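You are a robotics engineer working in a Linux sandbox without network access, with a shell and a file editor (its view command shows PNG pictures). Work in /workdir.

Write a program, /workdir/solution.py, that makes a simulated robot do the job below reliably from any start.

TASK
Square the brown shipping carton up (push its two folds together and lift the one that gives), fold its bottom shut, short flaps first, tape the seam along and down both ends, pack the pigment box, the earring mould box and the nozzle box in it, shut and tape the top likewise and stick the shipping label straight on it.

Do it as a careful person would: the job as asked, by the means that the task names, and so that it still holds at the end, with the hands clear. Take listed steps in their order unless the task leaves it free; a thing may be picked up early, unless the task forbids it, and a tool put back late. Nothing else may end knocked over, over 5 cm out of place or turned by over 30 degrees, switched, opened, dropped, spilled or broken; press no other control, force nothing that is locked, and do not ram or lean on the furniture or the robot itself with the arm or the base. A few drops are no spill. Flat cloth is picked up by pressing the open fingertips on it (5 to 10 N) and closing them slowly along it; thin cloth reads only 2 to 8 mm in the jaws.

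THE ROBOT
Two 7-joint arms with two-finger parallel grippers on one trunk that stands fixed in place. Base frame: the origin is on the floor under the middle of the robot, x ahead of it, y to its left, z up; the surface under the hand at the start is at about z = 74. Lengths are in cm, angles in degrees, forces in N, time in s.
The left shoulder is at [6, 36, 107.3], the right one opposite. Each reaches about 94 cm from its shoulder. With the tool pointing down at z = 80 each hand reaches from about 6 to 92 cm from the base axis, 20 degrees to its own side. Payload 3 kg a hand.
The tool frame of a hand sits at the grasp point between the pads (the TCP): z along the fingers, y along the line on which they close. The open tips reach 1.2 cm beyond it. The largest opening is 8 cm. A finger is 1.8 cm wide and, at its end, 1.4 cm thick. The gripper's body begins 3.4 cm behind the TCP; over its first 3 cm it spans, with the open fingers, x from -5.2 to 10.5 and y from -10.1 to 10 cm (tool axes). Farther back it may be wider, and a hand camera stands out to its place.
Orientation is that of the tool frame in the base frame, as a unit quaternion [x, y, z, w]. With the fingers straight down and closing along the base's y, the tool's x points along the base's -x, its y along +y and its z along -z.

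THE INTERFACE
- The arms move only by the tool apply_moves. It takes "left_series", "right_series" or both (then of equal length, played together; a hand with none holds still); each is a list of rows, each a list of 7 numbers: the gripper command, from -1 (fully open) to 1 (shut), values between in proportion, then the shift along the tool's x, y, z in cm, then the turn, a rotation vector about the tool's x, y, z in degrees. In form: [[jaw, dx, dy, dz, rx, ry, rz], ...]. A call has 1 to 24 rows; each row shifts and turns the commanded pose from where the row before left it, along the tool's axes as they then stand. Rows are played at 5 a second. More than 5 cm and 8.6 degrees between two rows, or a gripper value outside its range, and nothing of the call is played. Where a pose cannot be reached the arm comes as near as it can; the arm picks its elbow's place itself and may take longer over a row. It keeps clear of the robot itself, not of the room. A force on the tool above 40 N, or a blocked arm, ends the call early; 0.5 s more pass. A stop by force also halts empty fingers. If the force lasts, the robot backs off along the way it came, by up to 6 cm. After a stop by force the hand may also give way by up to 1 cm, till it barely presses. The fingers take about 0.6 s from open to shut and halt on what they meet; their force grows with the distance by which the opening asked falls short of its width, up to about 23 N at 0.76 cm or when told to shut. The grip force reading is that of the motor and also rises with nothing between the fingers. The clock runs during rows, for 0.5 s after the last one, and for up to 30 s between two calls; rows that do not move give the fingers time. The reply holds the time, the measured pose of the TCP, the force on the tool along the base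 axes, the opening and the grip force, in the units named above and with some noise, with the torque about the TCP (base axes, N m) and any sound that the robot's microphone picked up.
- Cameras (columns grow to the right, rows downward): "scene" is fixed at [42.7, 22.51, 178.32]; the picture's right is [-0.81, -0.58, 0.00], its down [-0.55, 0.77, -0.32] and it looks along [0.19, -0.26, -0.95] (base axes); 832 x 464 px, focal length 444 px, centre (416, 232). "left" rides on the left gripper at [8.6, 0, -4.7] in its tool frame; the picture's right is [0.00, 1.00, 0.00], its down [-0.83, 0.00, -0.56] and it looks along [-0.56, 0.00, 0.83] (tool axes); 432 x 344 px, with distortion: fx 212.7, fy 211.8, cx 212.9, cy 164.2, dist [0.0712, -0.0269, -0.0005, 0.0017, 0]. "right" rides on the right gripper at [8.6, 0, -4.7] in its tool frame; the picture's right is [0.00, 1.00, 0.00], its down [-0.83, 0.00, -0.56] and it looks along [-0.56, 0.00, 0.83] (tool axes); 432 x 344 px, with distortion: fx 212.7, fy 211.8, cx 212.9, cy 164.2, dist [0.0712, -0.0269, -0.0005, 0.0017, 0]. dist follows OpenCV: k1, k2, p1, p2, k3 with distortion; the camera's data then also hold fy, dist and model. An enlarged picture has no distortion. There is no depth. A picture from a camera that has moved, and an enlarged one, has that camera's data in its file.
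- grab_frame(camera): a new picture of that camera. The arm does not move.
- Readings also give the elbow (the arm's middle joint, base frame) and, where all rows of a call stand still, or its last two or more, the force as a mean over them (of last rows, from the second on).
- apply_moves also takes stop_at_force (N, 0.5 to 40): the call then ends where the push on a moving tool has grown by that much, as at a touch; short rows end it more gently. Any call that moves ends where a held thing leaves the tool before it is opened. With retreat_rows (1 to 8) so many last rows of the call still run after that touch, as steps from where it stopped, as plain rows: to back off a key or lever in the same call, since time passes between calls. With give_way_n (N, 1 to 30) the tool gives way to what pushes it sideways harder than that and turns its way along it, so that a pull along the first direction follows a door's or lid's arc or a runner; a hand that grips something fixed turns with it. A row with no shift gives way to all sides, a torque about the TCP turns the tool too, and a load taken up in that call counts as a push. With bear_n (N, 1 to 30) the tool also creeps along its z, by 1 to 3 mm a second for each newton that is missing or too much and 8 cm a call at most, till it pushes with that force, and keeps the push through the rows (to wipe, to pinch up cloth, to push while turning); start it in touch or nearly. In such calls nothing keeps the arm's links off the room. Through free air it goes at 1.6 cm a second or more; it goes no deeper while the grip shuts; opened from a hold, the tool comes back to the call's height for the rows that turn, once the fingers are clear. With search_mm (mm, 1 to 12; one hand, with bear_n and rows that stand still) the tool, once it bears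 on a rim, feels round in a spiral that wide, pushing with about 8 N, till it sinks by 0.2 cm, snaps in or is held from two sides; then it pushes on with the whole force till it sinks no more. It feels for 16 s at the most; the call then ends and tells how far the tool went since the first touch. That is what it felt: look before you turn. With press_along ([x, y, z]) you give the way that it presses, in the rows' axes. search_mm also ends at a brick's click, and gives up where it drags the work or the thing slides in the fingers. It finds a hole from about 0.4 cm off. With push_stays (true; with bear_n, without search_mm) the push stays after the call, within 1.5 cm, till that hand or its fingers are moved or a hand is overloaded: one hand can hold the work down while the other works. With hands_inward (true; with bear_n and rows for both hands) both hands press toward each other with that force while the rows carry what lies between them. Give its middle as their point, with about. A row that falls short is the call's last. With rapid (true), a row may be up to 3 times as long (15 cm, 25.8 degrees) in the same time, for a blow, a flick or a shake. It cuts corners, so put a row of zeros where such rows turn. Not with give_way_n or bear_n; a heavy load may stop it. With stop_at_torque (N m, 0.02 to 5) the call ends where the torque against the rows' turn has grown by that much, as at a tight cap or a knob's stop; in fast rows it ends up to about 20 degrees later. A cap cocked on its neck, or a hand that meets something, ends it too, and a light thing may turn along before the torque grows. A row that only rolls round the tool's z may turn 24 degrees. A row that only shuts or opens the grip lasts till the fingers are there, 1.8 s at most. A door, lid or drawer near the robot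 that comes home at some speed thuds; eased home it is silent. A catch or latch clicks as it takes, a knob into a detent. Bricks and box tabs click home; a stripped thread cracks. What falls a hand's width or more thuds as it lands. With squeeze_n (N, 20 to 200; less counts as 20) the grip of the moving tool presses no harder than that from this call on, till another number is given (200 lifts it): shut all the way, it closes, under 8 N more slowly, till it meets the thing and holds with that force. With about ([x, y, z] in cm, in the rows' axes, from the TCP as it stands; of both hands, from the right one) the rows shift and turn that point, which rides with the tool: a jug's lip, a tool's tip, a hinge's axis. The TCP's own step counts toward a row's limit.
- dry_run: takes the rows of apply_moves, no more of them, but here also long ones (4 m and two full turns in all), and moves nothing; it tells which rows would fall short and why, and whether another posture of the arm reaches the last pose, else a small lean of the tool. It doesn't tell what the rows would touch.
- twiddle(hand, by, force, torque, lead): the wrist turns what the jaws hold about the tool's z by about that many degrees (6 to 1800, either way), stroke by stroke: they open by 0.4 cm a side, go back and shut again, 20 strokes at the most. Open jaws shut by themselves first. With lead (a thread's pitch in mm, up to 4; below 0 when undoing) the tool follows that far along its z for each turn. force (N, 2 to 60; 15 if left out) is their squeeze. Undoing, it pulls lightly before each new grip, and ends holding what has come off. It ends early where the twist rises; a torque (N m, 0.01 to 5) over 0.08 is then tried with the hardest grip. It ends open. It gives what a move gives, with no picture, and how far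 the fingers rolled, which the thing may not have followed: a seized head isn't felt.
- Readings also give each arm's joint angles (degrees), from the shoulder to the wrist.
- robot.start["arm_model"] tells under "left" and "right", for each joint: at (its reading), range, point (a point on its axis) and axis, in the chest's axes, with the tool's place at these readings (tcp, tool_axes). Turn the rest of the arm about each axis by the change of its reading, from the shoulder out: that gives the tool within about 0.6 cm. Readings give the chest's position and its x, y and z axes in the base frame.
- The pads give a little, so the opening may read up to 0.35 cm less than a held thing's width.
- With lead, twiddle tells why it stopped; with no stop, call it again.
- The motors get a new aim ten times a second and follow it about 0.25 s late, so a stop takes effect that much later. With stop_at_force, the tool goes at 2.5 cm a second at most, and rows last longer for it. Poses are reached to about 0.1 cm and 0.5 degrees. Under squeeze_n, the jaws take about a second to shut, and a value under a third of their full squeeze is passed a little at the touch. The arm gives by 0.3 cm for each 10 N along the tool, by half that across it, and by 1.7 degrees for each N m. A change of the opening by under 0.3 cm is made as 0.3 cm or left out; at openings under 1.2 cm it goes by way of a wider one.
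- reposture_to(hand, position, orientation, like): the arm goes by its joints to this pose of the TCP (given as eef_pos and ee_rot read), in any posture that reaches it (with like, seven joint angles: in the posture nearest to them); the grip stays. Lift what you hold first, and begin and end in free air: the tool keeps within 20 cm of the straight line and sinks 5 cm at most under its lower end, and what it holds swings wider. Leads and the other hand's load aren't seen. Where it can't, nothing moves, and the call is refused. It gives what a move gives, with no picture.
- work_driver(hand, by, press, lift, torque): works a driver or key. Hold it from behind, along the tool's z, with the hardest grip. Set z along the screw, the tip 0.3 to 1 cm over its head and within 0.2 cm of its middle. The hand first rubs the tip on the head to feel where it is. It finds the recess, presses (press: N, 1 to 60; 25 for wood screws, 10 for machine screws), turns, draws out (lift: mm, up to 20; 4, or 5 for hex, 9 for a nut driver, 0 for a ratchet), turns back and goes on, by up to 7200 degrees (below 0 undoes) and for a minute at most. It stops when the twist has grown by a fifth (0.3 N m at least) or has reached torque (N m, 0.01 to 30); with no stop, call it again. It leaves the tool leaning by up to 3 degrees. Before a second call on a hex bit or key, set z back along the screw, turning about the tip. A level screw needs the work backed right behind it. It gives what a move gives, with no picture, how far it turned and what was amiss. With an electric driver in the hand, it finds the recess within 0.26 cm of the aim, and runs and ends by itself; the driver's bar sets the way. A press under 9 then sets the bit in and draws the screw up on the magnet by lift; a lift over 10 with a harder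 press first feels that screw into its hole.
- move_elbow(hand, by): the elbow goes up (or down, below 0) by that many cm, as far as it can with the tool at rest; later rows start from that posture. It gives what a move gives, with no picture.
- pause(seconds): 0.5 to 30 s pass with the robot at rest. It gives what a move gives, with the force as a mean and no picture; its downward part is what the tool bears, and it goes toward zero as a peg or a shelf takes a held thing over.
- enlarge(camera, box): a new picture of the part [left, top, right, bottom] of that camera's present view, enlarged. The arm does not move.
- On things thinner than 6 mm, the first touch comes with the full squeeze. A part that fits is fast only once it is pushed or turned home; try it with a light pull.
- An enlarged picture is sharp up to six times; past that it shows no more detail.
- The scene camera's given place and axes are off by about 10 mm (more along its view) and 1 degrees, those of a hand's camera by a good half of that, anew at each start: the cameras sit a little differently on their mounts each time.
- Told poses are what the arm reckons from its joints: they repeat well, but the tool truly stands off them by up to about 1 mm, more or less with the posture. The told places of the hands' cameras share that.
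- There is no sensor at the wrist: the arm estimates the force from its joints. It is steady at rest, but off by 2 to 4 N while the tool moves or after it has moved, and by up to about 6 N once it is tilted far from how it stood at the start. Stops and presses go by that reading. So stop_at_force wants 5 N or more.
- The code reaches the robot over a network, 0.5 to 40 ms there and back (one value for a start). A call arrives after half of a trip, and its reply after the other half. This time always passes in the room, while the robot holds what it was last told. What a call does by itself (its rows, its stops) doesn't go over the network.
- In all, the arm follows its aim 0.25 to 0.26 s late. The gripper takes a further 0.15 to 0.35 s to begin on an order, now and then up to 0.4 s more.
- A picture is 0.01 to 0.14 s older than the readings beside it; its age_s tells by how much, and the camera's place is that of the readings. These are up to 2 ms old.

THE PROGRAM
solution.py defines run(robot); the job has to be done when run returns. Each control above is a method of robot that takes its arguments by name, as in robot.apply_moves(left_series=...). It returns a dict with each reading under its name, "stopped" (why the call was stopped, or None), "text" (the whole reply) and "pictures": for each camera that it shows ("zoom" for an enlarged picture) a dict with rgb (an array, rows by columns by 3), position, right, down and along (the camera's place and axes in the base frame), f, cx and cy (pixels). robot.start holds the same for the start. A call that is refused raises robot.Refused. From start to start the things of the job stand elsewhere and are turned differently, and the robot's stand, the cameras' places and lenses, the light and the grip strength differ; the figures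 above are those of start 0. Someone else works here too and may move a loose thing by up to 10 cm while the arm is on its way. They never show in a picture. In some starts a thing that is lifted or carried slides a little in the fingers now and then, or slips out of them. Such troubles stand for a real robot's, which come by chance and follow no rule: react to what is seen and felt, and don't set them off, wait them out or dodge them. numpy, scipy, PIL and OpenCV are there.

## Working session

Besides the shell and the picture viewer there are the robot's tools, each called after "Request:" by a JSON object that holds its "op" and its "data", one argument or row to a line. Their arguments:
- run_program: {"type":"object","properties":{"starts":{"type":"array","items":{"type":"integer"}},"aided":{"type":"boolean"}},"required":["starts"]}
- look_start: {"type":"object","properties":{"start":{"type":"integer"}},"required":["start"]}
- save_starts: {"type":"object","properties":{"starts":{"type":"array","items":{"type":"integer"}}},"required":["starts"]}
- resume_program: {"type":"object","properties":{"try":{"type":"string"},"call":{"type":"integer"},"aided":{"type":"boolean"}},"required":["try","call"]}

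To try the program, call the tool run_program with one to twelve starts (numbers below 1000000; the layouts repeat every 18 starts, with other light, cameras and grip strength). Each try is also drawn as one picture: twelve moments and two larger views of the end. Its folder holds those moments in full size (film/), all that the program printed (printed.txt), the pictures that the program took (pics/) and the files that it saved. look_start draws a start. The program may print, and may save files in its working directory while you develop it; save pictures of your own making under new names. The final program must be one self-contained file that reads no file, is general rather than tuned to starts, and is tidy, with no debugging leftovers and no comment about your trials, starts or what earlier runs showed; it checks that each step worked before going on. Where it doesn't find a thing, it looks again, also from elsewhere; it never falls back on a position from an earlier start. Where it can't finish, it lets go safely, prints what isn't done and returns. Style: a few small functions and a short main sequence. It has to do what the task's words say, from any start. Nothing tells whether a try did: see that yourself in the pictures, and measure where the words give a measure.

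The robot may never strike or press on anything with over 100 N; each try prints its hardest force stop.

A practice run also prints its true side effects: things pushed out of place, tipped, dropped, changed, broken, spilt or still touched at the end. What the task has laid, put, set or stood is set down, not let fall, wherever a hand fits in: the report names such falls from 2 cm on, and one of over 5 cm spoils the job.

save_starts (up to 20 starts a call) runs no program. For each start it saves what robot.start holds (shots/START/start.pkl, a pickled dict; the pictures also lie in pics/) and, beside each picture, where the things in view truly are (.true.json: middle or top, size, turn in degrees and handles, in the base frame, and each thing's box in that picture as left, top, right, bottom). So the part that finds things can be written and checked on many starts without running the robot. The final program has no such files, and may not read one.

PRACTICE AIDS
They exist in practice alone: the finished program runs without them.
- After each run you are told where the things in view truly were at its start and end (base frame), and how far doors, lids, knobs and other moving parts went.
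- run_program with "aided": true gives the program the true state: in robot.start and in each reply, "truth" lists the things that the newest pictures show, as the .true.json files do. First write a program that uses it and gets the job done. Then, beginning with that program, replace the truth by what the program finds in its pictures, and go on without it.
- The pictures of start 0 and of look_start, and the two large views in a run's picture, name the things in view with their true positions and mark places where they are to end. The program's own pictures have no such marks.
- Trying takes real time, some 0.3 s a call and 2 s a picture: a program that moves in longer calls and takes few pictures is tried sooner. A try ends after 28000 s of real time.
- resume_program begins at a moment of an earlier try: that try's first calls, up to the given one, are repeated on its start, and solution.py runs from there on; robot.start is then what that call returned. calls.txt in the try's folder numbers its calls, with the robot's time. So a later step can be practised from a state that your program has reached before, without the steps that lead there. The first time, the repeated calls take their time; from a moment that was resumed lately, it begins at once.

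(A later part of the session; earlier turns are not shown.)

```bash
cd /workdir && cat src/40_bench.py src/50_steps.py
```

```text
class Bench:
    """The arms, the things on the table and the ways to look at them."""

    def __init__(self, robot):
        self.robot, self.arms = robot, Arms(robot)
        self.errors = {camera: np.zeros(6) for camera in CAMERAS}
        self.gun = Thing('tape gun', 'red', tape_gun, 0)
        self.carton = Thing('carton', 'card', lying_carton, -90, 2)
        self.feeder = Thing('label feeder', 'dark', cuboid(11.8, 10.5, 7.5), 0)
        self.label = Thing('label', 'white', cuboid(9.5, 6, 7.55, 7.45), 0)
        self.boxes = [Thing(name, colour, cuboid(*size), 0) for name, (colour, size) in BOXES.items()]
        self.first_middle = self.gun_home = None

    def obstacles(self, *solids, but=None):
        """A point cloud of these solids and of the small things on the table."""
        things = [thing for thing in (self.gun, self.feeder, *self.boxes) if thing is not but]
        head = [self.gun.at + part @ self.gun.axes for part in (disc(3.7, 0.9, 5.4, 0, 5.6), block((8, -6.4, 0), (15.4, -1, 5.8)))]
        return point_cloud([*head, *solids, *(solid for thing in things for solid in thing.solids())])

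    def view(self, camera, thing, arms=HANDS):
        """A new picture without these arms, and without the gun unless that is looked for."""
        reply = self.robot.grab_frame(camera=camera)
        hidden = [] if thing is self.gun else [([self.gun.solids()[1].mean(0)], [6.5])]
        for hand in arms:
            pose, elbow = self.arms.pose(hand), self.arms.readings[hand + '_elbow']
            centres, radii, _ = arm_spheres(hand, pose)
            hidden.append((centres[:-5], radii[:-5]))
            if camera != hand:
                hidden += [(np.linspace(elbow, end, 6), [8] * 6) for end in (centres[-5], SHOULDER[hand])]
        return View(reply['pictures'][camera], self.errors[camera], [np.concatenate(part) for part in zip(*hidden)])

    def look(self, thing, *cameras, **limits):
        return locate(thing, [self.view(camera, thing) for camera in cameras], **limits)

    def confirm(self, thing, *cameras):
        """Measure the thing once more from close by, before it is touched."""
        before = thing.place[:3].copy()
        if not self.look(thing, *cameras):
            self.find(thing)
            raise Trouble(f'the {thing.name} was out of sight')
        require(np.all(abs(thing.place[:3] - before) < [1.5, 1.5, 10]), f'the {thing.name} has moved')

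    def park(self, *hands):
        poses = {hand: Pose(np.array([32, 52 * SIDE[hand], 108]), leaning(-X), 8) for hand in hands}
        away = {hand: pose for hand, pose in poses.items() if np.linalg.norm(self.arms.pose(hand).at - pose.at) > 3}
        if away:
            self.arms.retire(**away)

    def lookout(self, hand, target, turn=0):
        """Go to the steepest view of the target within reach, turned that far from the shoulder's side."""
        side, cloud = bearing(SHOULDER[hand] - target), self.obstacles()
        options = [viewpoint(target, heading(side + part * turn), distance, slope)
                   for part, distance, slope in ((1, 37, 58), (1, 40, 51), (0.7, 43, 45), (0.5, 48, 38))]
        self.arms.travel(**{hand: choose(options, lambda pose: margin(cloud, **{hand: [pose]}), 2)})

    def find(self, thing, within=55):
        """Search the table for the thing, with one camera after the other."""
        for camera in ('scene', 'right', 'left'):
            self.park(*HANDS)
            if camera in HANDS:
                self.lookout(camera, thing.at)
            if self.look(thing, camera, within=within, turns=range(-88, 89, 8)):
                return
        raise Trouble(f'the {thing.name} is not to be seen')

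    def stand_back(self, *hands):
        """Take the hands to where they see the carton from its sides."""
        middle = self.carton.at + 10 * Z
        self.arms.retire(**{hand: viewpoint(middle, unit((46 - middle[0]) * X + 30 * SIDE[hand] * Y), 42, 45)
                            for hand in hands})

    def watch(self, **flaps):
        """Measure the carton, whose flaps may now stand at these angles; gives the angles seen."""
        expected = self.carton.place.copy()
        expected[[FLAPS[name] for name in flaps]] = list(flaps.values())
        self.stand_back(*HANDS)
        if not self.look(self.carton, *CAMERAS, expected=expected):
            self.carton.place = expected
            self.find(self.carton, 25)
        return [self.carton.place[FLAPS[name]] for name in flaps]


# ------------------------------------------------------------------------ setting the carton up

def survey(bench):
    """Find everything and calibrate the cameras on the flat carton."""
    carton, views = bench.carton, {}
    bench.find(bench.gun)
    bench.find(carton)
    for hand in HANDS:
        views[hand] = []
        for turn in (-60, 0, 60):
            bench.lookout(hand, carton.at + SHORT / 2 * carton.axes[0], turn)
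            views[hand].append(bench.view(hand, carton))
        bench.park(hand)
    carton.place = search(carton, views['left'] + views['right'], carton.place, 13, range(-42, 43, 3))
    bench.errors = mount_errors(carton, {**views, 'scene': [bench.view('scene', carton)]})
    bench.first_middle = carton.at + SHORT / 2 * carton.axes[0]
    for thing in (bench.gun, bench.feeder, *bench.boxes):
        bench.find(thing)


def folds(carton, skew, shift, slack=0.0):
    """The left fingertips behind the fold that stays down and the right ones astride the fold that rises."""
    along, ahead, _ = carton.axes
    middle = carton.at + shift * np.clip((skew - 25) / 30, 0, 1) * along
    push = np.interp(skew, [8, 15, 30, 50], [0.7, 0.6, 0.3, 0.25]) - slack
    tilt = np.interp(skew, [15, 25, 52, 62], [6, 3, 3, 13])
    height = np.interp(skew, [15, 25], [0.19, 0.35]) + 1.8 * sin(tilt)

    def wall(level):
        return ((level - CARD) * cos(skew) - CARD) / sin(max(skew, 1))
    by_tip = push + np.interp(skew, [45, 55], [0, 1]) * wall(height)
    by_body = wall(height + 5.9 * cos(tilt) + 4.3 * sin(tilt)) + 5.9 * sin(tilt) - 4.3 * cos(tilt) + 0.1 - slack
    left = middle + (min(by_tip, by_body) - LONG / 2) * along + height * Z
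    rise = CARD + SHORT * sin(skew) + np.interp(skew, [15, 40, 70, 85, 100, 130], [0, 0.1, 0.1, -0.1, -0.1, 0.25])
    right = middle + (LONG / 2 + SHORT * cos(skew) - push) * along + rise * Z
    fork = turned(np.interp(skew, [60, 78], [15, 0]) * ahead) @ leaning(-ahead)
    return touching(left, leaning(-along, tilt), 5.5, TIP_EDGE), touching(right, fork, 3, TIP - 1.5 * Y)


def square_up(bench):
    """Push the folds together, lift the one that gives and bend it past square, so that it stays."""
    arms, carton, cloud = bench.arms, bench.carton, bench.obstacles()
    along, skew = carton.axes[0], carton.place[3] if carton.place[3] > 8 else 2

    def room(shift):
        taken = clamp(carton.at + shift * along + 9.5 * Z, along, LONG / 2 + 1.5, TIPPING[0])
        return margin(cloud, **both([taken] + [folds(carton, angle, shift) for angle in (50, 65, 100)]))
    shift = choose((12, 10, 8, 6, 4, 2, 0), room) if skew < 25 else 0
    arms.travel(**{hand: shifted(pose, 9 * Z) for hand, pose in zip(HANDS, folds(carton, skew, shift, 1.9))})
    bench.confirm(carton, *CAMERAS)
    arms.move(2, **both([folds(carton, skew, shift, 1.9)]))
    arms.move(0.5, 1, **both(folds(carton, skew, shift, slack) for slack in (1.7, 0)))
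    arms.move(0.4, 1, **both(folds(carton, angle, shift) for angle in (skew, 8, 15) if angle >= skew))
    arms.move(1.2, 1, **both(folds(carton, angle, shift) for angle in range(20, 101, 5) if angle >= skew))
    arms.move(3, left=[shifted(arms.aim['left'], up * Z - back * along) for back, up in ((4, 5), (7, 18))])
    arms.move(1.2, right=[folds(carton, angle, shift)[1] for angle in range(105, 136, 5)])
    arms.move(right=shifted(arms.aim['right'], -0.25 * Z))
    arms.wait(6)
    arms.move(1.5, right=[shifted(folds(carton, angle, shift)[1], Z * np.interp(angle, [90, 115, 130], [1.1, 0.3, 0.05]))
                          for angle in range(135, 89, -5)])
    carton.place[:2] += shift * along[:2]
    require(abs(bench.watch(skew=89)[0] - 90) < 7, 'the carton is not square')


def clamp(middle, across, half, roll):
    """Both hands' fingertips on opposite walls, rolled about the line between them."""
    way, lean = cos(roll) * np.cross(Z, across) - sin(roll) * Z, 14 * sin(roll)
    return [touching(middle - (half + 0.9 * abs(sin(lean))) * inward, frame(cos(lean) * inward + sin(lean) * way, way), 5.5)
            for inward in (across, -across)]


def face_each_other(bench, across, half, roll):
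    """Bring the hands to both sides above the carton, in the posture in which they can roll."""
    for hand, pose in zip(HANDS, clamp(bench.carton.at + 32 * Z, across, half + 5, roll)):
        bench.arms.reposture(hand, pose, [*CLAMPING[hand], roll - 240])
    bench.arms.move(**both([clamp(bench.carton.at + 22 * Z, across, half + 3, roll)]))
    bench.confirm(bench.carton, *CAMERAS)


def flip(arms, half, start, end):
    """Clamp the carton, lift it, roll it and set it down; start and end are (middle, across, roll)."""
    def at(part, slack=-0.45, height=None):
        middle, across, roll = (first + part * (last - first) for first, last in zip(start, end))
        middle = middle if height is None else np.array([*middle[:2], TABLE + height])
        return clamp(middle, unit(across), half + slack, roll)
    arms.move(**both([at(0, 1.5)]))
    arms.move(0.6, 2, **both([at(0)]))
    arms.move(2, **both([at(part, height=18) for part in np.linspace(0, 1, 31)] + [at(1, height=end[0][2] - TABLE + 1.5)]))
    arms.move(0.6, 2, **both([at(1)]))
    arms.move(0.4, **both([at(1, 0.5)]))
    arms.move(**both([at(1, 2), at(1, 4, 30)]))


def work_place(bench):
    """Where and how turned the carton is to stand: clear of the other things and handy for both arms."""
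    def facing(spot):
        return min(35, bearing(spot - SHOULDER['right']) + 0.9 * (60 - spot[0]))

    def room(spot):
        far, left = heading(facing(spot)), heading(facing(spot) + 90)
        pairs = [clamp(spot + 2.14 * X + 12 * Z, -Y, LONG / 2 + 2, TIPPING[1]), clamp(spot + 11.4 * Z, -left, SHORT / 2 + 2, 90),
                 clamp(spot + 6.2 * Z, -left, SHORT / 2 + 2, 270), spreaders(spot + 17 * Z, left, 0, 10, 1)]
        return min(cloud.query(spot + 2 * Z)[0] - 13, margin(cloud, **both(pairs)),
                   margin(cloud, left=[touching(spot + 25 * Z - 5 * far, leaning(unit(left - far), 15), 7)]))
    cloud = bench.obstacles()
    spots = [bench.first_middle + [dx, dy, 0] for dx in range(-3, 8) for dy in range(-14, 15, 2)]
    spot = choose(sorted(spots, key=lambda spot: np.linalg.norm(spot[:2] - [59, -16])), room, 1.5)
    return np.array([*spot[:2], facing(spot)])


def stand_on_top_flaps(bench):
    arms, carton, goal = bench.arms, bench.carton, np.array([*work_place(bench)[:2], TABLE])
    face_each_other(bench, carton.axes[0], LONG / 2, TIPPING[0])
    along, skew = carton.axes[0], carton.place[3]
    middle = carton.at + 9.5 * (Z + cos(skew) * along)
    flip(arms, LONG / 2 + CARD, (middle, along, TIPPING[0]), (goal + 2.14 * X + 12.05 * Z, -Y, TIPPING[1]))
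    carton.parts, carton.place = carton_on_flaps, np.array([*goal[:2], 90, skew, 0, 0, 0, 0])
    bench.watch()


def rim(carton):
    """The middle between the hinges of the upper long flaps."""
    return carton.at + (17.15 if carton.parts is carton_on_flaps else 10.28) * Z


def bring(bench, goal):
    """Take the carton by its right or its near flap and slide it to the goal (x, y, yaw)."""
    arms, carton = bench.arms, bench.carton
    side, width = (-90, SHORT) if carton.parts is carton_on_flaps else (180, LONG)
    if np.all(abs(carton.place[:3] - goal) < [1.5, 1.5, 5]):
        return

    def pinch(part, gap, up=0.0):
        x, y, yaw = carton.place[:3] + part * (goal - carton.place[:3])
        point = np.array([x, y, rim(carton)[2] + 5.3 + up]) + (width + CARD) / 2 * heading(yaw + side)
        return Pose(point, leaning(heading(yaw + side - 90)), gap)
    arms.travel(right=pinch(0, 4, 8))
    bench.confirm(carton, *CAMERAS)
    arms.move(right=pinch(0, 4))
    arms.grip('right', 0, squeeze_n=20)
    arms.move(1.5, 2, right=[pinch(part, 0, 0.3) for part in np.linspace(0, 1, 12)] + [pinch(1, 0)])
    arms.grip('right', 4)
    carton.place[:3] = goal
    bench.watch()
    require(np.all(abs(carton.place[:3] - goal) < [2, 2, 8]), 'the carton did not come along')


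def bring_to_work_place(bench):
    bring(bench, work_place(bench))


def turn_over(bench):
    arms, carton, half = bench.arms, bench.carton, SHORT / 2 + CARD
    face_each_other(bench, -carton.axes[1], half, 90)
    flip(arms, half, (carton.at + 11.4 * Z, -carton.axes[1], 90), (carton.at + 6.2 * Z, -carton.axes[1], 270))
    carton.parts, carton.place[4:] = carton_on_bottom, 0
    bench.watch()


# ------------------------------------------------------------------------------ folding flaps

def spreaders(top, left, angle, radius=5.2, back=0.0):
    """Both hands' fingertips on the inner faces of the long flaps, opened outward by the angle."""
    return [touching(top + (SHORT / 2 + radius * sin(angle) - back) * out + radius * cos(angle) * Z, leaning(out, 12), 0,
                     TIP + 0.9 * X) for out in (left, -left)]


def spread_long_flaps(bench):
    """Bend the long flaps outward, out of the way of the hands."""
    arms, carton = bench.arms, bench.carton
    arms.travel(**dict(zip(HANDS, spreaders(rim(carton), carton.axes[1], 0, 15, -3))))
    bench.confirm(carton, *CAMERAS)
    top, left = rim(carton), carton.axes[1]
    arms.move(3, **both(spreaders(top, left, 0, radius, 1) for radius in (10, 5.2)))
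    arms.move(1, **both(spreaders(top, left, angle) for angle in (*range(0, 91, 10), 95)))
    arms.wait(3)
    arms.move(2, **both(spreaders(top, left, angle, back=0.5) for angle in (75, 60, 45, 30, 15)))
    require(max(bench.watch(left=-53, right=-53)) < -35, 'the long flaps did not stay out')


def fold_short_flap(bench, name):
    """Draw the flap over by its free edge and crease it."""
    arms, carton = bench.arms, bench.carton

    def finger(inward, up):
        ahead = (LONG / 2 - inward) * (1 if name == 'far' else -1)
        return touching(rim(carton) + ahead * carton.axes[0] + (up - CARD) * Z, leaning(carton.axes[1]), 0)

    def on_edge(angle, up):
        return finger(7 * sin(angle) - CARD / 2 * cos(angle) - 0.3,
                      7 * cos(angle) + CARD / 2 * sin(angle) * (1 + sin(angle) ** 2) + up)
    arms.travel(right=on_edge(0, 6))
    bench.confirm(carton, *CAMERAS)
    start = carton.place[FLAPS[name]] if abs(carton.place[FLAPS[name]]) > 8 else 0
    angles = [*np.arange(start + 4, 28, 4), *(angle for angle in (30, 36, 42, 50, 60, 70, 80, 90) if angle > start)]
    arms.move(right=on_edge(start, 0.8))
    arms.move(0.4, 1, right=on_edge(start, -0.15))
    arms.move(1.3, right=[on_edge(angle, np.interp(angle, [10, 60], [-0.2, 0])) for angle in angles] + [finger(6.3, -1.8)])
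    arms.wait(5)
    arms.move(2, right=[on_edge(90, 0.3), on_edge(75, 0.5), on_edge(60, 1)])
    require(bench.watch(**{name: 65})[0] > 45, f'the {name} short flap sprang back')


def fold_long_flaps(bench):
    """Push the long flaps over the short ones, which the right hand holds down at first, and crease them."""
    arms, carton = bench.arms, bench.carton
    reached = {hand: carton.place[FLAPS[hand]] - 7 for hand in HANDS}

    def pusher(hand, angle, off):
        out = SIDE[hand] * carton.axes[1]
        axes, normal = leaning(out, np.interp(angle, [50, 90], [50, 30])), cos(angle) * out + sin(angle) * Z
        point = rim(carton) + SHORT / 2 * out + 4.8 * (cos(angle) * Z - sin(angle) * out) + 3 * SIDE[hand] * carton.axes[0]
        return touching(point + (CARD + off + 0.9 * abs(axes[:, 0] @ normal)) * normal, axes, 0)

    def way_in(hand):
        near, out = pusher(hand, reached[hand], 1.5), 4 * SIDE[hand] * carton.axes[1]
        return [shifted(near, out + 14 * Z), shifted(near, out), near]

    def push(hand, last):
        angles, reached[hand] = [*np.arange(reached[hand], last, 10), last], last
        arms.move(1.4, **{hand: [pusher(hand, angle, np.interp(angle, [60, 90], [-0.2, -0.9])) for angle in angles]})

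    def holder(up):
        return touching(rim(carton) + up * Z - 3 * carton.axes[1], leaning(-carton.axes[1], 5), 8)
    arms.travel(left=way_in('left')[0], right=holder(12))
    bench.confirm(carton, *CAMERAS)
    arms.move(left=way_in('left')[1:])
    if max(reached.values()) < 10:
        arms.move(right=holder(5))
        arms.move(0.8, 2, right=holder(-0.8))
        push('left', 50)
    arms.move(right=[holder(12), way_in('right')[0]])
    push('left', 90)
    arms.move(right=way_in('right')[1:])
    push('right', 90)
    arms.wait(8)
    arms.move(2, **{hand: [pusher(hand, angle, 0.5) for angle in (80, 60, 40)] + [pusher(hand, 40, 8)] for hand in HANDS})
    carton.place[[FLAPS['far'], FLAPS['near']]] = 75
    require(min(bench.watch(left=50, right=50)) > 42, 'the long flaps sprang back')
```

```bash
cd /workdir && cat src/60_tape.py src/70_pack.py src/90_main.py; cat dev/hook.py
```

```text
# ------------------------------------------------------------------------------------ taping

def gun_grip(slip=np.zeros(6)):
    """The gun's pose in the tool frame, once it has slipped by this shift and turn."""
    axes = leaning(-X, 17.6).T @ turned(slip[3:])
    return Pose(axes @ (slip[:3] - HANDLE), axes, 0)


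def holding(grip, point, place, axes):
    """The hand's pose that brings this point of the gun to the place, with the gun along these axes."""
    tool = axes @ grip.axes.T
    return Pose(place - axes @ point - tool @ grip.at, tool, 0)


def roller_at(carton, grip, ahead, up, tilt):
    """The roller over the seam, measured from the middle of the top, with the gun's nose tilted from straight down."""
    far, left, _ = carton.axes
    nose = sin(tilt) * far - cos(tilt) * Z
    place = rim(carton) + ahead * far + (CARD / 2 + up) * Z
    return holding(grip, ROLLER, place, np.column_stack([nose, np.cross(nose, left), -left]))


def take_gun(bench):
    arms, gun = bench.arms, bench.gun

    def over(up):
        return holding(gun_grip(), np.zeros(3), gun.at + up * Z, gun.axes.T)._replace(gap=4.5)
    bench.park('left')
    arms.travel(right=over(14))
    bench.confirm(gun, 'right')
    bench.gun_home = gun.place.copy() if bench.gun_home is None else bench.gun_home
    arms.move(right=over(3))
    arms.move(1, 1, right=over(0))
    require(arms.grip('right', 0, squeeze_n=200) > 1.2, 'the gun is not in the fingers')


def measure_grip(bench):
    """How the gun really sits in the right hand, from two views of its handle."""
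    hand, views = bench.arms.pose('right'), []
    for turn in (75, 115):
        bench.arms.move(hold=2, left=viewpoint(hand.at + 2 * Z, heading(bench.carton.place[2] + turn), 29, 18))
        views.append(bench.view('left', bench.gun, ['left']))

    def shapes(slip, view):
        grip = gun_grip(slip)
        return [view.project(hand.at + (grip.at + gun_handle(-4.05) @ grip.axes.T) @ hand.axes.T)]
    slip, quality = fit(views, 'red', shapes, np.zeros(6), [1, 0.02, 0.15, 0.1, 0.5, 0.1])
    require(quality > 0.5, 'the gun is not seen in the hand')
    return gun_grip(slip)


def lay_tape(bench, grip):
    """Roll the tape up the far wall, along the seam and down the near wall, and tear it off."""
    arms, carton = bench.arms, bench.carton

    def top(ahead, aside, up):
        return rim(carton) + np.array([ahead, aside, CARD / 2 + up]) @ carton.axes

    def roll(step, *stations):
        arms.move(step, 2, right=[roller_at(carton, grip, *station) for station in stations])

    def on_seam(aside, up):
        return touching(top(-5.2, aside, up), leaning(heading(carton.place[2] + 135), 15), 7.2)

    def on_edge(aside, up):
        return touching(top(0, aside, up), leaning(carton.axes[1], 38), 5.2, TIP + 0.9 * X)
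    arms.move(left=on_seam(12, 14))
    bench.confirm(carton, 'left', 'scene')
    roll(3, (13.5, -4.3, 10))
    arms.settle('right')
    arms.move(left=[on_seam(0, 12), on_seam(0, 6)])
    arms.move(0.7, 2, left=on_seam(0, -0.7))
    arms.sounds.clear()
    roll(0.5, (10.7, -4.3, 10))
    roll(0.5, (10.7, -1, 10))
    require('rip' in arms.sounds, 'the tape did not take')
    roll(0.5, *[(10.2 + 0.5 * cos(angle), sin(angle) - 0.2, 10) for angle in (0, 30, 60, 90)], (6, 0.8, 10))
    arms.move(1, left=on_seam(0, 1))
    arms.move(left=[shifted(on_seam(8, 6), -3 * carton.axes[0]), on_edge(14, 6), on_edge(5.8, 3)])
    arms.move(0.7, 2, left=on_edge(5.8, -1))
    roll(1, (3, 0.8, 10))
    roll(1, (-3, 0.8, 30))
    roll(1, (-9.7, 0.8, 54))
    roll(0.3, (-10.5, 0.9, 54), (-11.5, 0.6, 54), (-11.9, -0.3, 54), (-11.9, -1.8, 54))
    roll(0.3, (-11, -1.8, 54))
    roll(0.4, (-11, -5.2, 54))
    require('snap' not in arms.sounds, 'the tape tore too soon')
    for tilt in range(50, 29, -4):
        if 'snap' not in arms.sounds:
            roll(0.5, (-11, -5.2, tilt))
    require('snap' in arms.sounds, 'the tape did not tear off')
    roll(1.5, (-13.5, -5.2, 38), (-16, 3, 30))


def put_gun_back(bench, grip):
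    arms, gun = bench.arms, bench.gun

    def over(up):
        return holding(grip, np.zeros(3), gun.at + up * Z, gun.axes.T)
    gun.place = bench.gun_home.copy()
    bench.park('left')
    arms.move(right=[shifted(arms.aim['right'], 8 * Z), over(32), over(2)])
    arms.move(0.5, 2, right=over(0))
    arms.grip('right', 4.5)
    bench.gun_home = None


def tape_seam(bench):
    arms, carton, grip = bench.arms, bench.carton, gun_grip()
    take_gun(bench)
    try:
        arms.rise('right')
        arms.move(3, 2, right=roller_at(carton, grip, 14, 8, 10))
        grip = measure_grip(bench)
        lay_tape(bench, grip)
    finally:
        if arms.pose('right').gap > 1.2:
            put_gun_back(bench, grip)
    require(min(bench.watch(left=89, right=89, far=89, near=89)[:2]) > 80, 'the tape does not hold the flaps')


# ---------------------------------------------------------------------- packing and labelling

def grasps(box):
    """Ways (hand, pose) to take the box by one end, the better ones first."""
    length, width, height = BOXES[box.name][1]
    for lean, hand, side in itertools.product((None, 0, 10, 20, 30), HANDS[::-1], (box.axes[0], -box.axes[0])):
        axes = leaning(side, 20) if lean is None else turned(lean * unit(np.cross(Z, SHOULDER[hand] - box.at))) @ leaning(side)
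        point = box.at + (length / 2 - 1.6) * side + (height - 0.65 - width / 2 * abs(axes[2, 1])) * Z
        yield hand, touching(point, axes, width + 2.2)


def plan_pick(bench, box):
    """Where the carton should stand for the box to be taken, and the grasp."""
    carton, rooms = bench.carton, []
    for shift in ((0, 0), (-3, 0), (0, -7), (0, 7), (-3, -7), (-3, 7), (-6, -12), (-6, 12)):
        place = carton.place.copy()
        place[:2] = np.maximum(place[:2] + shift, [min(place[0], bench.first_middle[0] - 3), -np.inf])
        middle, cloud = np.array([*place[:2], TABLE + 2]), bench.obstacles(*carton.solids(place), but=box)
        free = bench.obstacles().query(middle)[0] - 12 if any(shift) else np.inf
        for hand, grasp in grasps(box):
            reach = 68 - arm_spheres(hand, Pose(middle + 10 * Z, leaning(X), 4))[2]
            room = margin(cloud, **{hand: [shifted(grasp, up * Z) for up in (0, 4, 8, 16)]})
            rooms.append((min(free, reach, room), place[:3], hand, grasp))
    return choose(rooms, lambda option: option[0], 0.7)[1:]


def lower_into(bench, hand, corners, end, floor):
    """Set the held box, whose corners are given in the tool frame, down against one end of the carton."""
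    arms, carton = bench.arms, bench.carton
    ahead, low = min(9.7 + corners[:, 0].min(), 3.8), max(7.0, floor + corners[:, 2].max())

    def inside(short, up):
        return Pose(carton.at + end * (ahead - short) * carton.axes[0] + up * Z, leaning(-end * carton.axes[0]), 0)
    arms.travel(**{hand: inside(1, 30)})
    require(bench.look(carton, *CAMERAS), 'the carton is out of sight')
    require(arms.pose(hand).gap > 3, 'the box has slipped out')
    arms.move(3, **{hand: [inside(1, 26), inside(1, 11)]})
    arms.move(0.7, 2, **{hand: [inside(0, 9), inside(0, low)]})
    arms.grip(hand, arms.pose(hand).gap + 1.2)
    arms.move(2, 1, **{hand: [inside(0.5, 24)._replace(gap=arms.aim[hand].gap)]})


def seen_inside(bench, box, camera):
    view, carton = bench.view(camera, box), bench.carton
    floor = carton.at + np.mgrid[-9:10, -6:7, 4:5].T[0] @ carton.axes
    return np.nansum(view.sample(box.colour, view.project(floor))) > 8


def pack(bench, name, end, floor):
    arms, box = bench.arms, next(box for box in bench.boxes if box.name == name)
    bring(bench, plan_pick(bench, box)[0])
    hand, grasp = plan_pick(bench, box)[1:]
    bench.park(*set(HANDS) - {hand})
    arms.travel(**{hand: shifted(grasp, 11 * Z)})
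    bench.confirm(box, hand)
    grasp = min((pose for _, pose in grasps(box)), key=lambda pose: np.linalg.norm(pose.axes - grasp.axes))
    arms.move(**{hand: [shifted(grasp, 8 * Z), shifted(grasp, 2 * Z)]})
    arms.move(1, 1, **{hand: grasp})
    require(arms.grip(hand, 0, squeeze_n=20) > 3, f'the {name} is not in the fingers')
    lower_into(bench, hand, (box.solids()[0] - grasp.at) @ grasp.axes, end, floor)
    require(seen_inside(bench, box, hand), f'the {name} is not seen in the carton')
    bench.boxes.remove(box)
    bench.watch()


def label_hand(tip, toward, pitch, gap):
    return touching(tip, frame(cos(pitch) * toward - sin(pitch) * Z, np.cross(Z, toward)), gap)


def take_label(bench):
    """Pinch the end that overhangs the feeder and peel the label off."""
    arms, label = bench.arms, bench.label

    def at(ahead, up, gap):
        toward = label.axes[0] * np.sign(label.axes[0] @ (bench.feeder.at - label.at))
        return label_hand(label.at + (ahead - 3.4) * toward + (7.5 + up) * Z, toward, 35, gap)
    bench.find(bench.feeder)
    label.place[:2] = bench.feeder.place[:2]
    bench.find(label, 7)
    arms.travel(left=at(-4, 14, 3.2))
    bench.confirm(label, 'left')
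    arms.move(left=at(-4, 0.4, 3.2))
    arms.move(1, 2, left=at(0, 0, 3.2))
    arms.grip('left', 0, squeeze_n=200)
    arms.move(0.4, left=at(-1, 2, 0))
    arms.move(0.7, left=[at(1, 6, 0), at(1, 14, 0)])


def stick_label(bench):
    """Lay the label along the left flap; the right hand holds it while the left lets go, and wipes it down."""
    arms, carton = bench.arms, bench.carton

    def spot(ahead, up):
        return rim(carton) + ahead * carton.axes[0] + 3.5 * carton.axes[1] + (CARD / 2 + up) * Z

    def giver(ahead, up, pitch, gap=0):
        return label_hand(spot(ahead, up), carton.axes[0], pitch, gap)

    def wiper(ahead, up):
        return touching(spot(ahead, up), leaning(-carton.axes[1], 45), 8, TIP + 0.9 * X + 4.7 * Y)
    take_label(bench)
    bench.stand_back('right')
    arms.travel(left=giver(-1.6, 12, 35))
    require(bench.look(carton, *CAMERAS), 'the carton is out of sight')
    arms.move(left=giver(-1.6, 8, 35))
    arms.move(0.6, 2, left=[giver(-1.6, 5.7, 35), giver(-2.4, 4.2, 40), giver(-2.9, 2.7, 45), giver(-3.2, 1.7, 50)])
    arms.move(right=[shifted(wiper(3.5, 10), -8 * carton.axes[1]), wiper(3.5, 2)])
    arms.move(0.5, 2, right=wiper(3.5, -0.6))
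    arms.grip('left', 1.3)
    arms.move(0.5, left=[giver(-5, 2.1, 50, 1.3), giver(-8, 4.2, 50, 1.3)])
    arms.move(left=shifted(giver(-10, 16, 50, 1.3), 10 * carton.axes[1]))
    arms.move(1, right=[wiper(-4.2, -0.6), wiper(-4.2, 2)])
    bench.watch()
    bench.label.parts, bench.label.place = cuboid(9.5, 6, 10.55, 10.45), np.array([*spot(0, 0)[:2], carton.place[2]])
    require(bench.look(bench.label, *CAMERAS, within=4), 'the label is not seen on the carton')
    require(abs(bench.label.place[2] - carton.place[2]) < 6, 'the label is not straight')


# ----------------------------------------------------------------------------------- the job

def let_go(bench):
    """Back off, open the fingers and take the hands away."""
    arms = bench.arms
    arms.settle(*HANDS)
    for action in (lambda: arms.move(1, **{hand: shifted(pose, -2 * pose.axes[:, 2]) for hand, pose in arms.aim.items()}),
                   lambda: bench.park(*HANDS)):
        try:
            action()
        except (Trouble, bench.robot.Refused) as trouble:
            print('While backing off:', trouble)


def attempt(bench, title, step, *arguments):
    for number in range(TRIES):
        try:
            if number and step is not survey:
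                bench.watch()
            step(bench, *arguments)
            return True
        except (Trouble, bench.robot.Refused) as trouble:
            print(f'Trying to {title}: {trouble}')
            let_go(bench)
    return False


def shutting(end):
    return [(f'open the long {end} flaps out', spread_long_flaps)] * (end == 'bottom') + [
        (f'fold the far {end} flap', fold_short_flap, 'far'), (f'fold the near {end} flap', fold_short_flap, 'near'),
        (f'fold the long {end} flaps', fold_long_flaps), (f'tape the {end}', tape_seam)]


STEPS = [('find the things', survey), ('square the carton up', square_up), ('stand it up', stand_on_top_flaps),
         ('turn it lengthwise', bring_to_work_place), *shutting('bottom'), ('turn it over', turn_over),
         ('open the long top flaps out', spread_long_flaps), ('pack the pigment box', pack, 'pigment box', -1, 0.8),
         ('pack the earring mould box', pack, 'earring mould box', 1, 0.8), ('pack the nozzle box', pack, 'nozzle box', 1, 3.8),
         ('bring the carton back', bring_to_work_place), *shutting('top'), ('stick the label on', stick_label)]


def run(robot):
    bench = Bench(robot)
    undone = list(itertools.dropwhile(lambda step: attempt(bench, *step), STEPS))
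    let_go(bench)
    print('Not done: ' + ', '.join(step[0] for step in undone) if undone else 'Done.')


# ---- dev hooks
import pickle, os, time, traceback
np.set_printoptions(precision=2, suppress=True, linewidth=220)
DEV = dict(truth={}, n=0, calls=0, stop=None, first=0, state=None, tries=2)
_print = print
def log(*a): _print(*a, file=open('log.txt', 'a'))
def print(*a): _print(*a); log(*a)
class Spy:
    def __init__(self, r): self._r = r; DEV['calls'] = (DEV['state'] or {}).get('call', 0); self.start = r.start; self.Refused = r.Refused
    def __getattr__(self, name):
        f = getattr(self._r, name)
        def call(**k):
            r = f(**k); DEV['calls'] += 1
            for t in r.get('truth', []): DEV['truth'][t['name'].replace('brown shipping ', '')] = t
            if name in ('apply_moves', 'reposture_to'):
                import inspect
                where = [f'{x.function}:{x.lineno}' for x in inspect.stack(0)[1:6] if x.function not in ('play', 'move', '<genexpr>', 'call', 'roll')][0]
                F = ' '.join(f"{h[0]}{np.round(r[h + '_ft_force']).astype(int)}" for h in HANDS if np.linalg.norm(r[h + '_ft_force']) > 4.5)
                odd = [l[:230] for l in r['text'].split('\n') if 'heard' in l or 'reach' in l or 'stopped' in l.lower() or 'held back' in l]
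                if F or odd: log('   .', DEV['calls'], where, F, *odd)
                _print(DEV['calls'], where, *[' '.join('%d' % x for x in r[h + '_joint angles']) + ' |' for h in HANDS], file=open('joints.txt', 'a'))
                if DEV.get('grip') is not None and 'lay_tape' in where:
                    p = Rotation.from_quat(r['right_ee_rot']).as_matrix(); g = DEV['grip']; c = DEV['bench'].carton; w = np.array(r['right_eef_pos']) + p @ (g.at + g.axes @ ROLLER) - rim(c) - .18 * Z
                    log('     roller', DEV['calls'], c.axes @ w, 'F', np.round(c.axes @ r['right_ft_force'], 1))
            return r
        return call
def overlay(view, solids):
    im = np.clip(view.rgb * 150, 0, 255).astype(np.uint8); im[~view.known] //= 2
    d = [view.project(s) for s in solids]; w, n = outline(d)
    for p in w @ np.vstack(d):
        if abs(p).max() < 5000: cv2.circle(im, tuple(np.int32(np.round(p))), 0, (0, 0, 255), -1)
    if im.shape[1] > 500:
        c = np.clip(np.vstack(d).mean(0), [216, 172], [616, 292]).astype(int); im = im[c[1] - 172:c[1] + 172, c[0] - 216:c[0] + 216]
    return im[..., ::-1]
_fit = fit
def fit(views, colour, shapes, start, spread):
    v, q = _fit(views, colour, shapes, start, spread); DEV.setdefault('q', []).append(q); return v, q
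def true_place(thing):
    T = DEV['truth']
    if thing.name == 'carton':
        c = T.get('carton')
        if not c: return None
        if thing.parts is lying_carton: return np.array([*c['centre'][:2], c['yaw']])
        n = heading(c['yaw'] + 90); p = np.array(c['centre'])
        return min((np.array([*(p + sg * 7.18 * n)[:2], c['yaw']]) for sg in (1, -1)), key=lambda a: np.linalg.norm(a[:2] - thing.place[:2]))
    t = T.get({'tape gun': 'red tape gun', 'label': 'shipping label'}.get(thing.name, thing.name))
    return t and np.array([*t['centre'][:2], t['yaw']])
_locate = locate
def locate(thing, views, **k):
    DEV['q'] = []; ok = _locate(thing, views, **k); DEV['n'] += 1; t = true_place(thing)
    e = '' if t is None else np.r_[thing.place[:2] - t[:2], (thing.place[2] - t[2] + 45) % 90 - 45]
    ang = ' '.join(f"{''.join(w[0] for w in n.split()[1:]).upper()}={x['now']:.0f}" for n, x in sorted(DEV['truth'].items()) if 'now' in x and n.startswith('carton') and abs(x['now']) > 3) if thing.name == 'carton' else ''
    log('  L%d' % DEV['n'], thing.name[:7], 'q%.2f' % max(DEV['q']), np.round(thing.place).astype(int), 'err', e, ang)
    cv2.imwrite('L%03d.jpg' % DEV['n'], np.hstack([overlay(v, thing.solids()) for v in views]))
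    return ok
_measure_grip = measure_grip
def measure_grip(bench):
    views = []; old = bench.view
    bench.view = lambda *a: views.append(old(*a)) or views[-1]
    try: g = _measure_grip(bench)
    finally: del bench.view
    p = bench.arms.pose('right'); DEV['n'] += 1
    cv2.imwrite('L%03d.jpg' % DEV['n'], np.hstack([overlay(v, [p.at + (g.at + x @ g.axes.T) @ p.axes.T for x in [gun_handle(-4.05)]]) for v in views]))
    t = DEV['truth'].get('red tape gun'); tr = ''
    if t and 'handles' in t:
        cen = p.axes.T @ (np.array(t['centre']) - p.at); d = cen - p.axes.T @ (np.array(t['handles'][0]) - p.at); a = unit(d * [1, 0, 1]); tr = cen + 14.15 * a - 5.05 * Y
    log('  L%d grip q%.2f roller' % (DEV['n'], DEV['q'][-1]), g.at + g.axes @ ROLLER, 'true', tr); DEV['grip'] = g
    return g
def dump(bench):
    return dict(errors={k: np.round(v, 3).tolist() for k, v in bench.errors.items()}, first=np.round(bench.first_middle, 2).tolist(), model=bench.carton.parts.__name__,
                places={t.name: np.round(t.place, 2).tolist() for t in (bench.carton, bench.gun, bench.feeder, bench.label, *bench.boxes)})
def load(bench, st):
    bench.errors = {k: np.array(v) for k, v in st['errors'].items()}; bench.first_middle = np.array(st['first']); bench.carton.parts = globals()[st['model']]
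    bench.boxes = [b for b in bench.boxes if b.name in st['places']]
    for t in (bench.carton, bench.gun, bench.feeder, bench.label, *bench.boxes): t.place = np.array(st['places'][t.name])
def run(robot):
    import json
    bench = Bench(Spy(robot))
    DEV['bench'] = bench
    if DEV['state']: load(bench, DEV['state'])
    for i, (title, step, *args) in list(enumerate(STEPS))[DEV['first']:DEV['stop']]:
        log('==', i, title, 'call', DEV['calls'], 't %.0f' % bench.arms.readings['time_s'])
        if i: json.dump(dict(dump(bench), call=DEV['calls']), open('state%02d.json' % i, 'w'))
        if not attempt(bench, title, step, *args): print('FAILED', title); break
    else:
        json.dump(dict(dump(bench), call=DEV['calls']), open('state%02d.json' % (i + 1), 'w')); print('FINISHED', DEV['calls'])
    if DEV['stop'] is None: let_go(bench)
```

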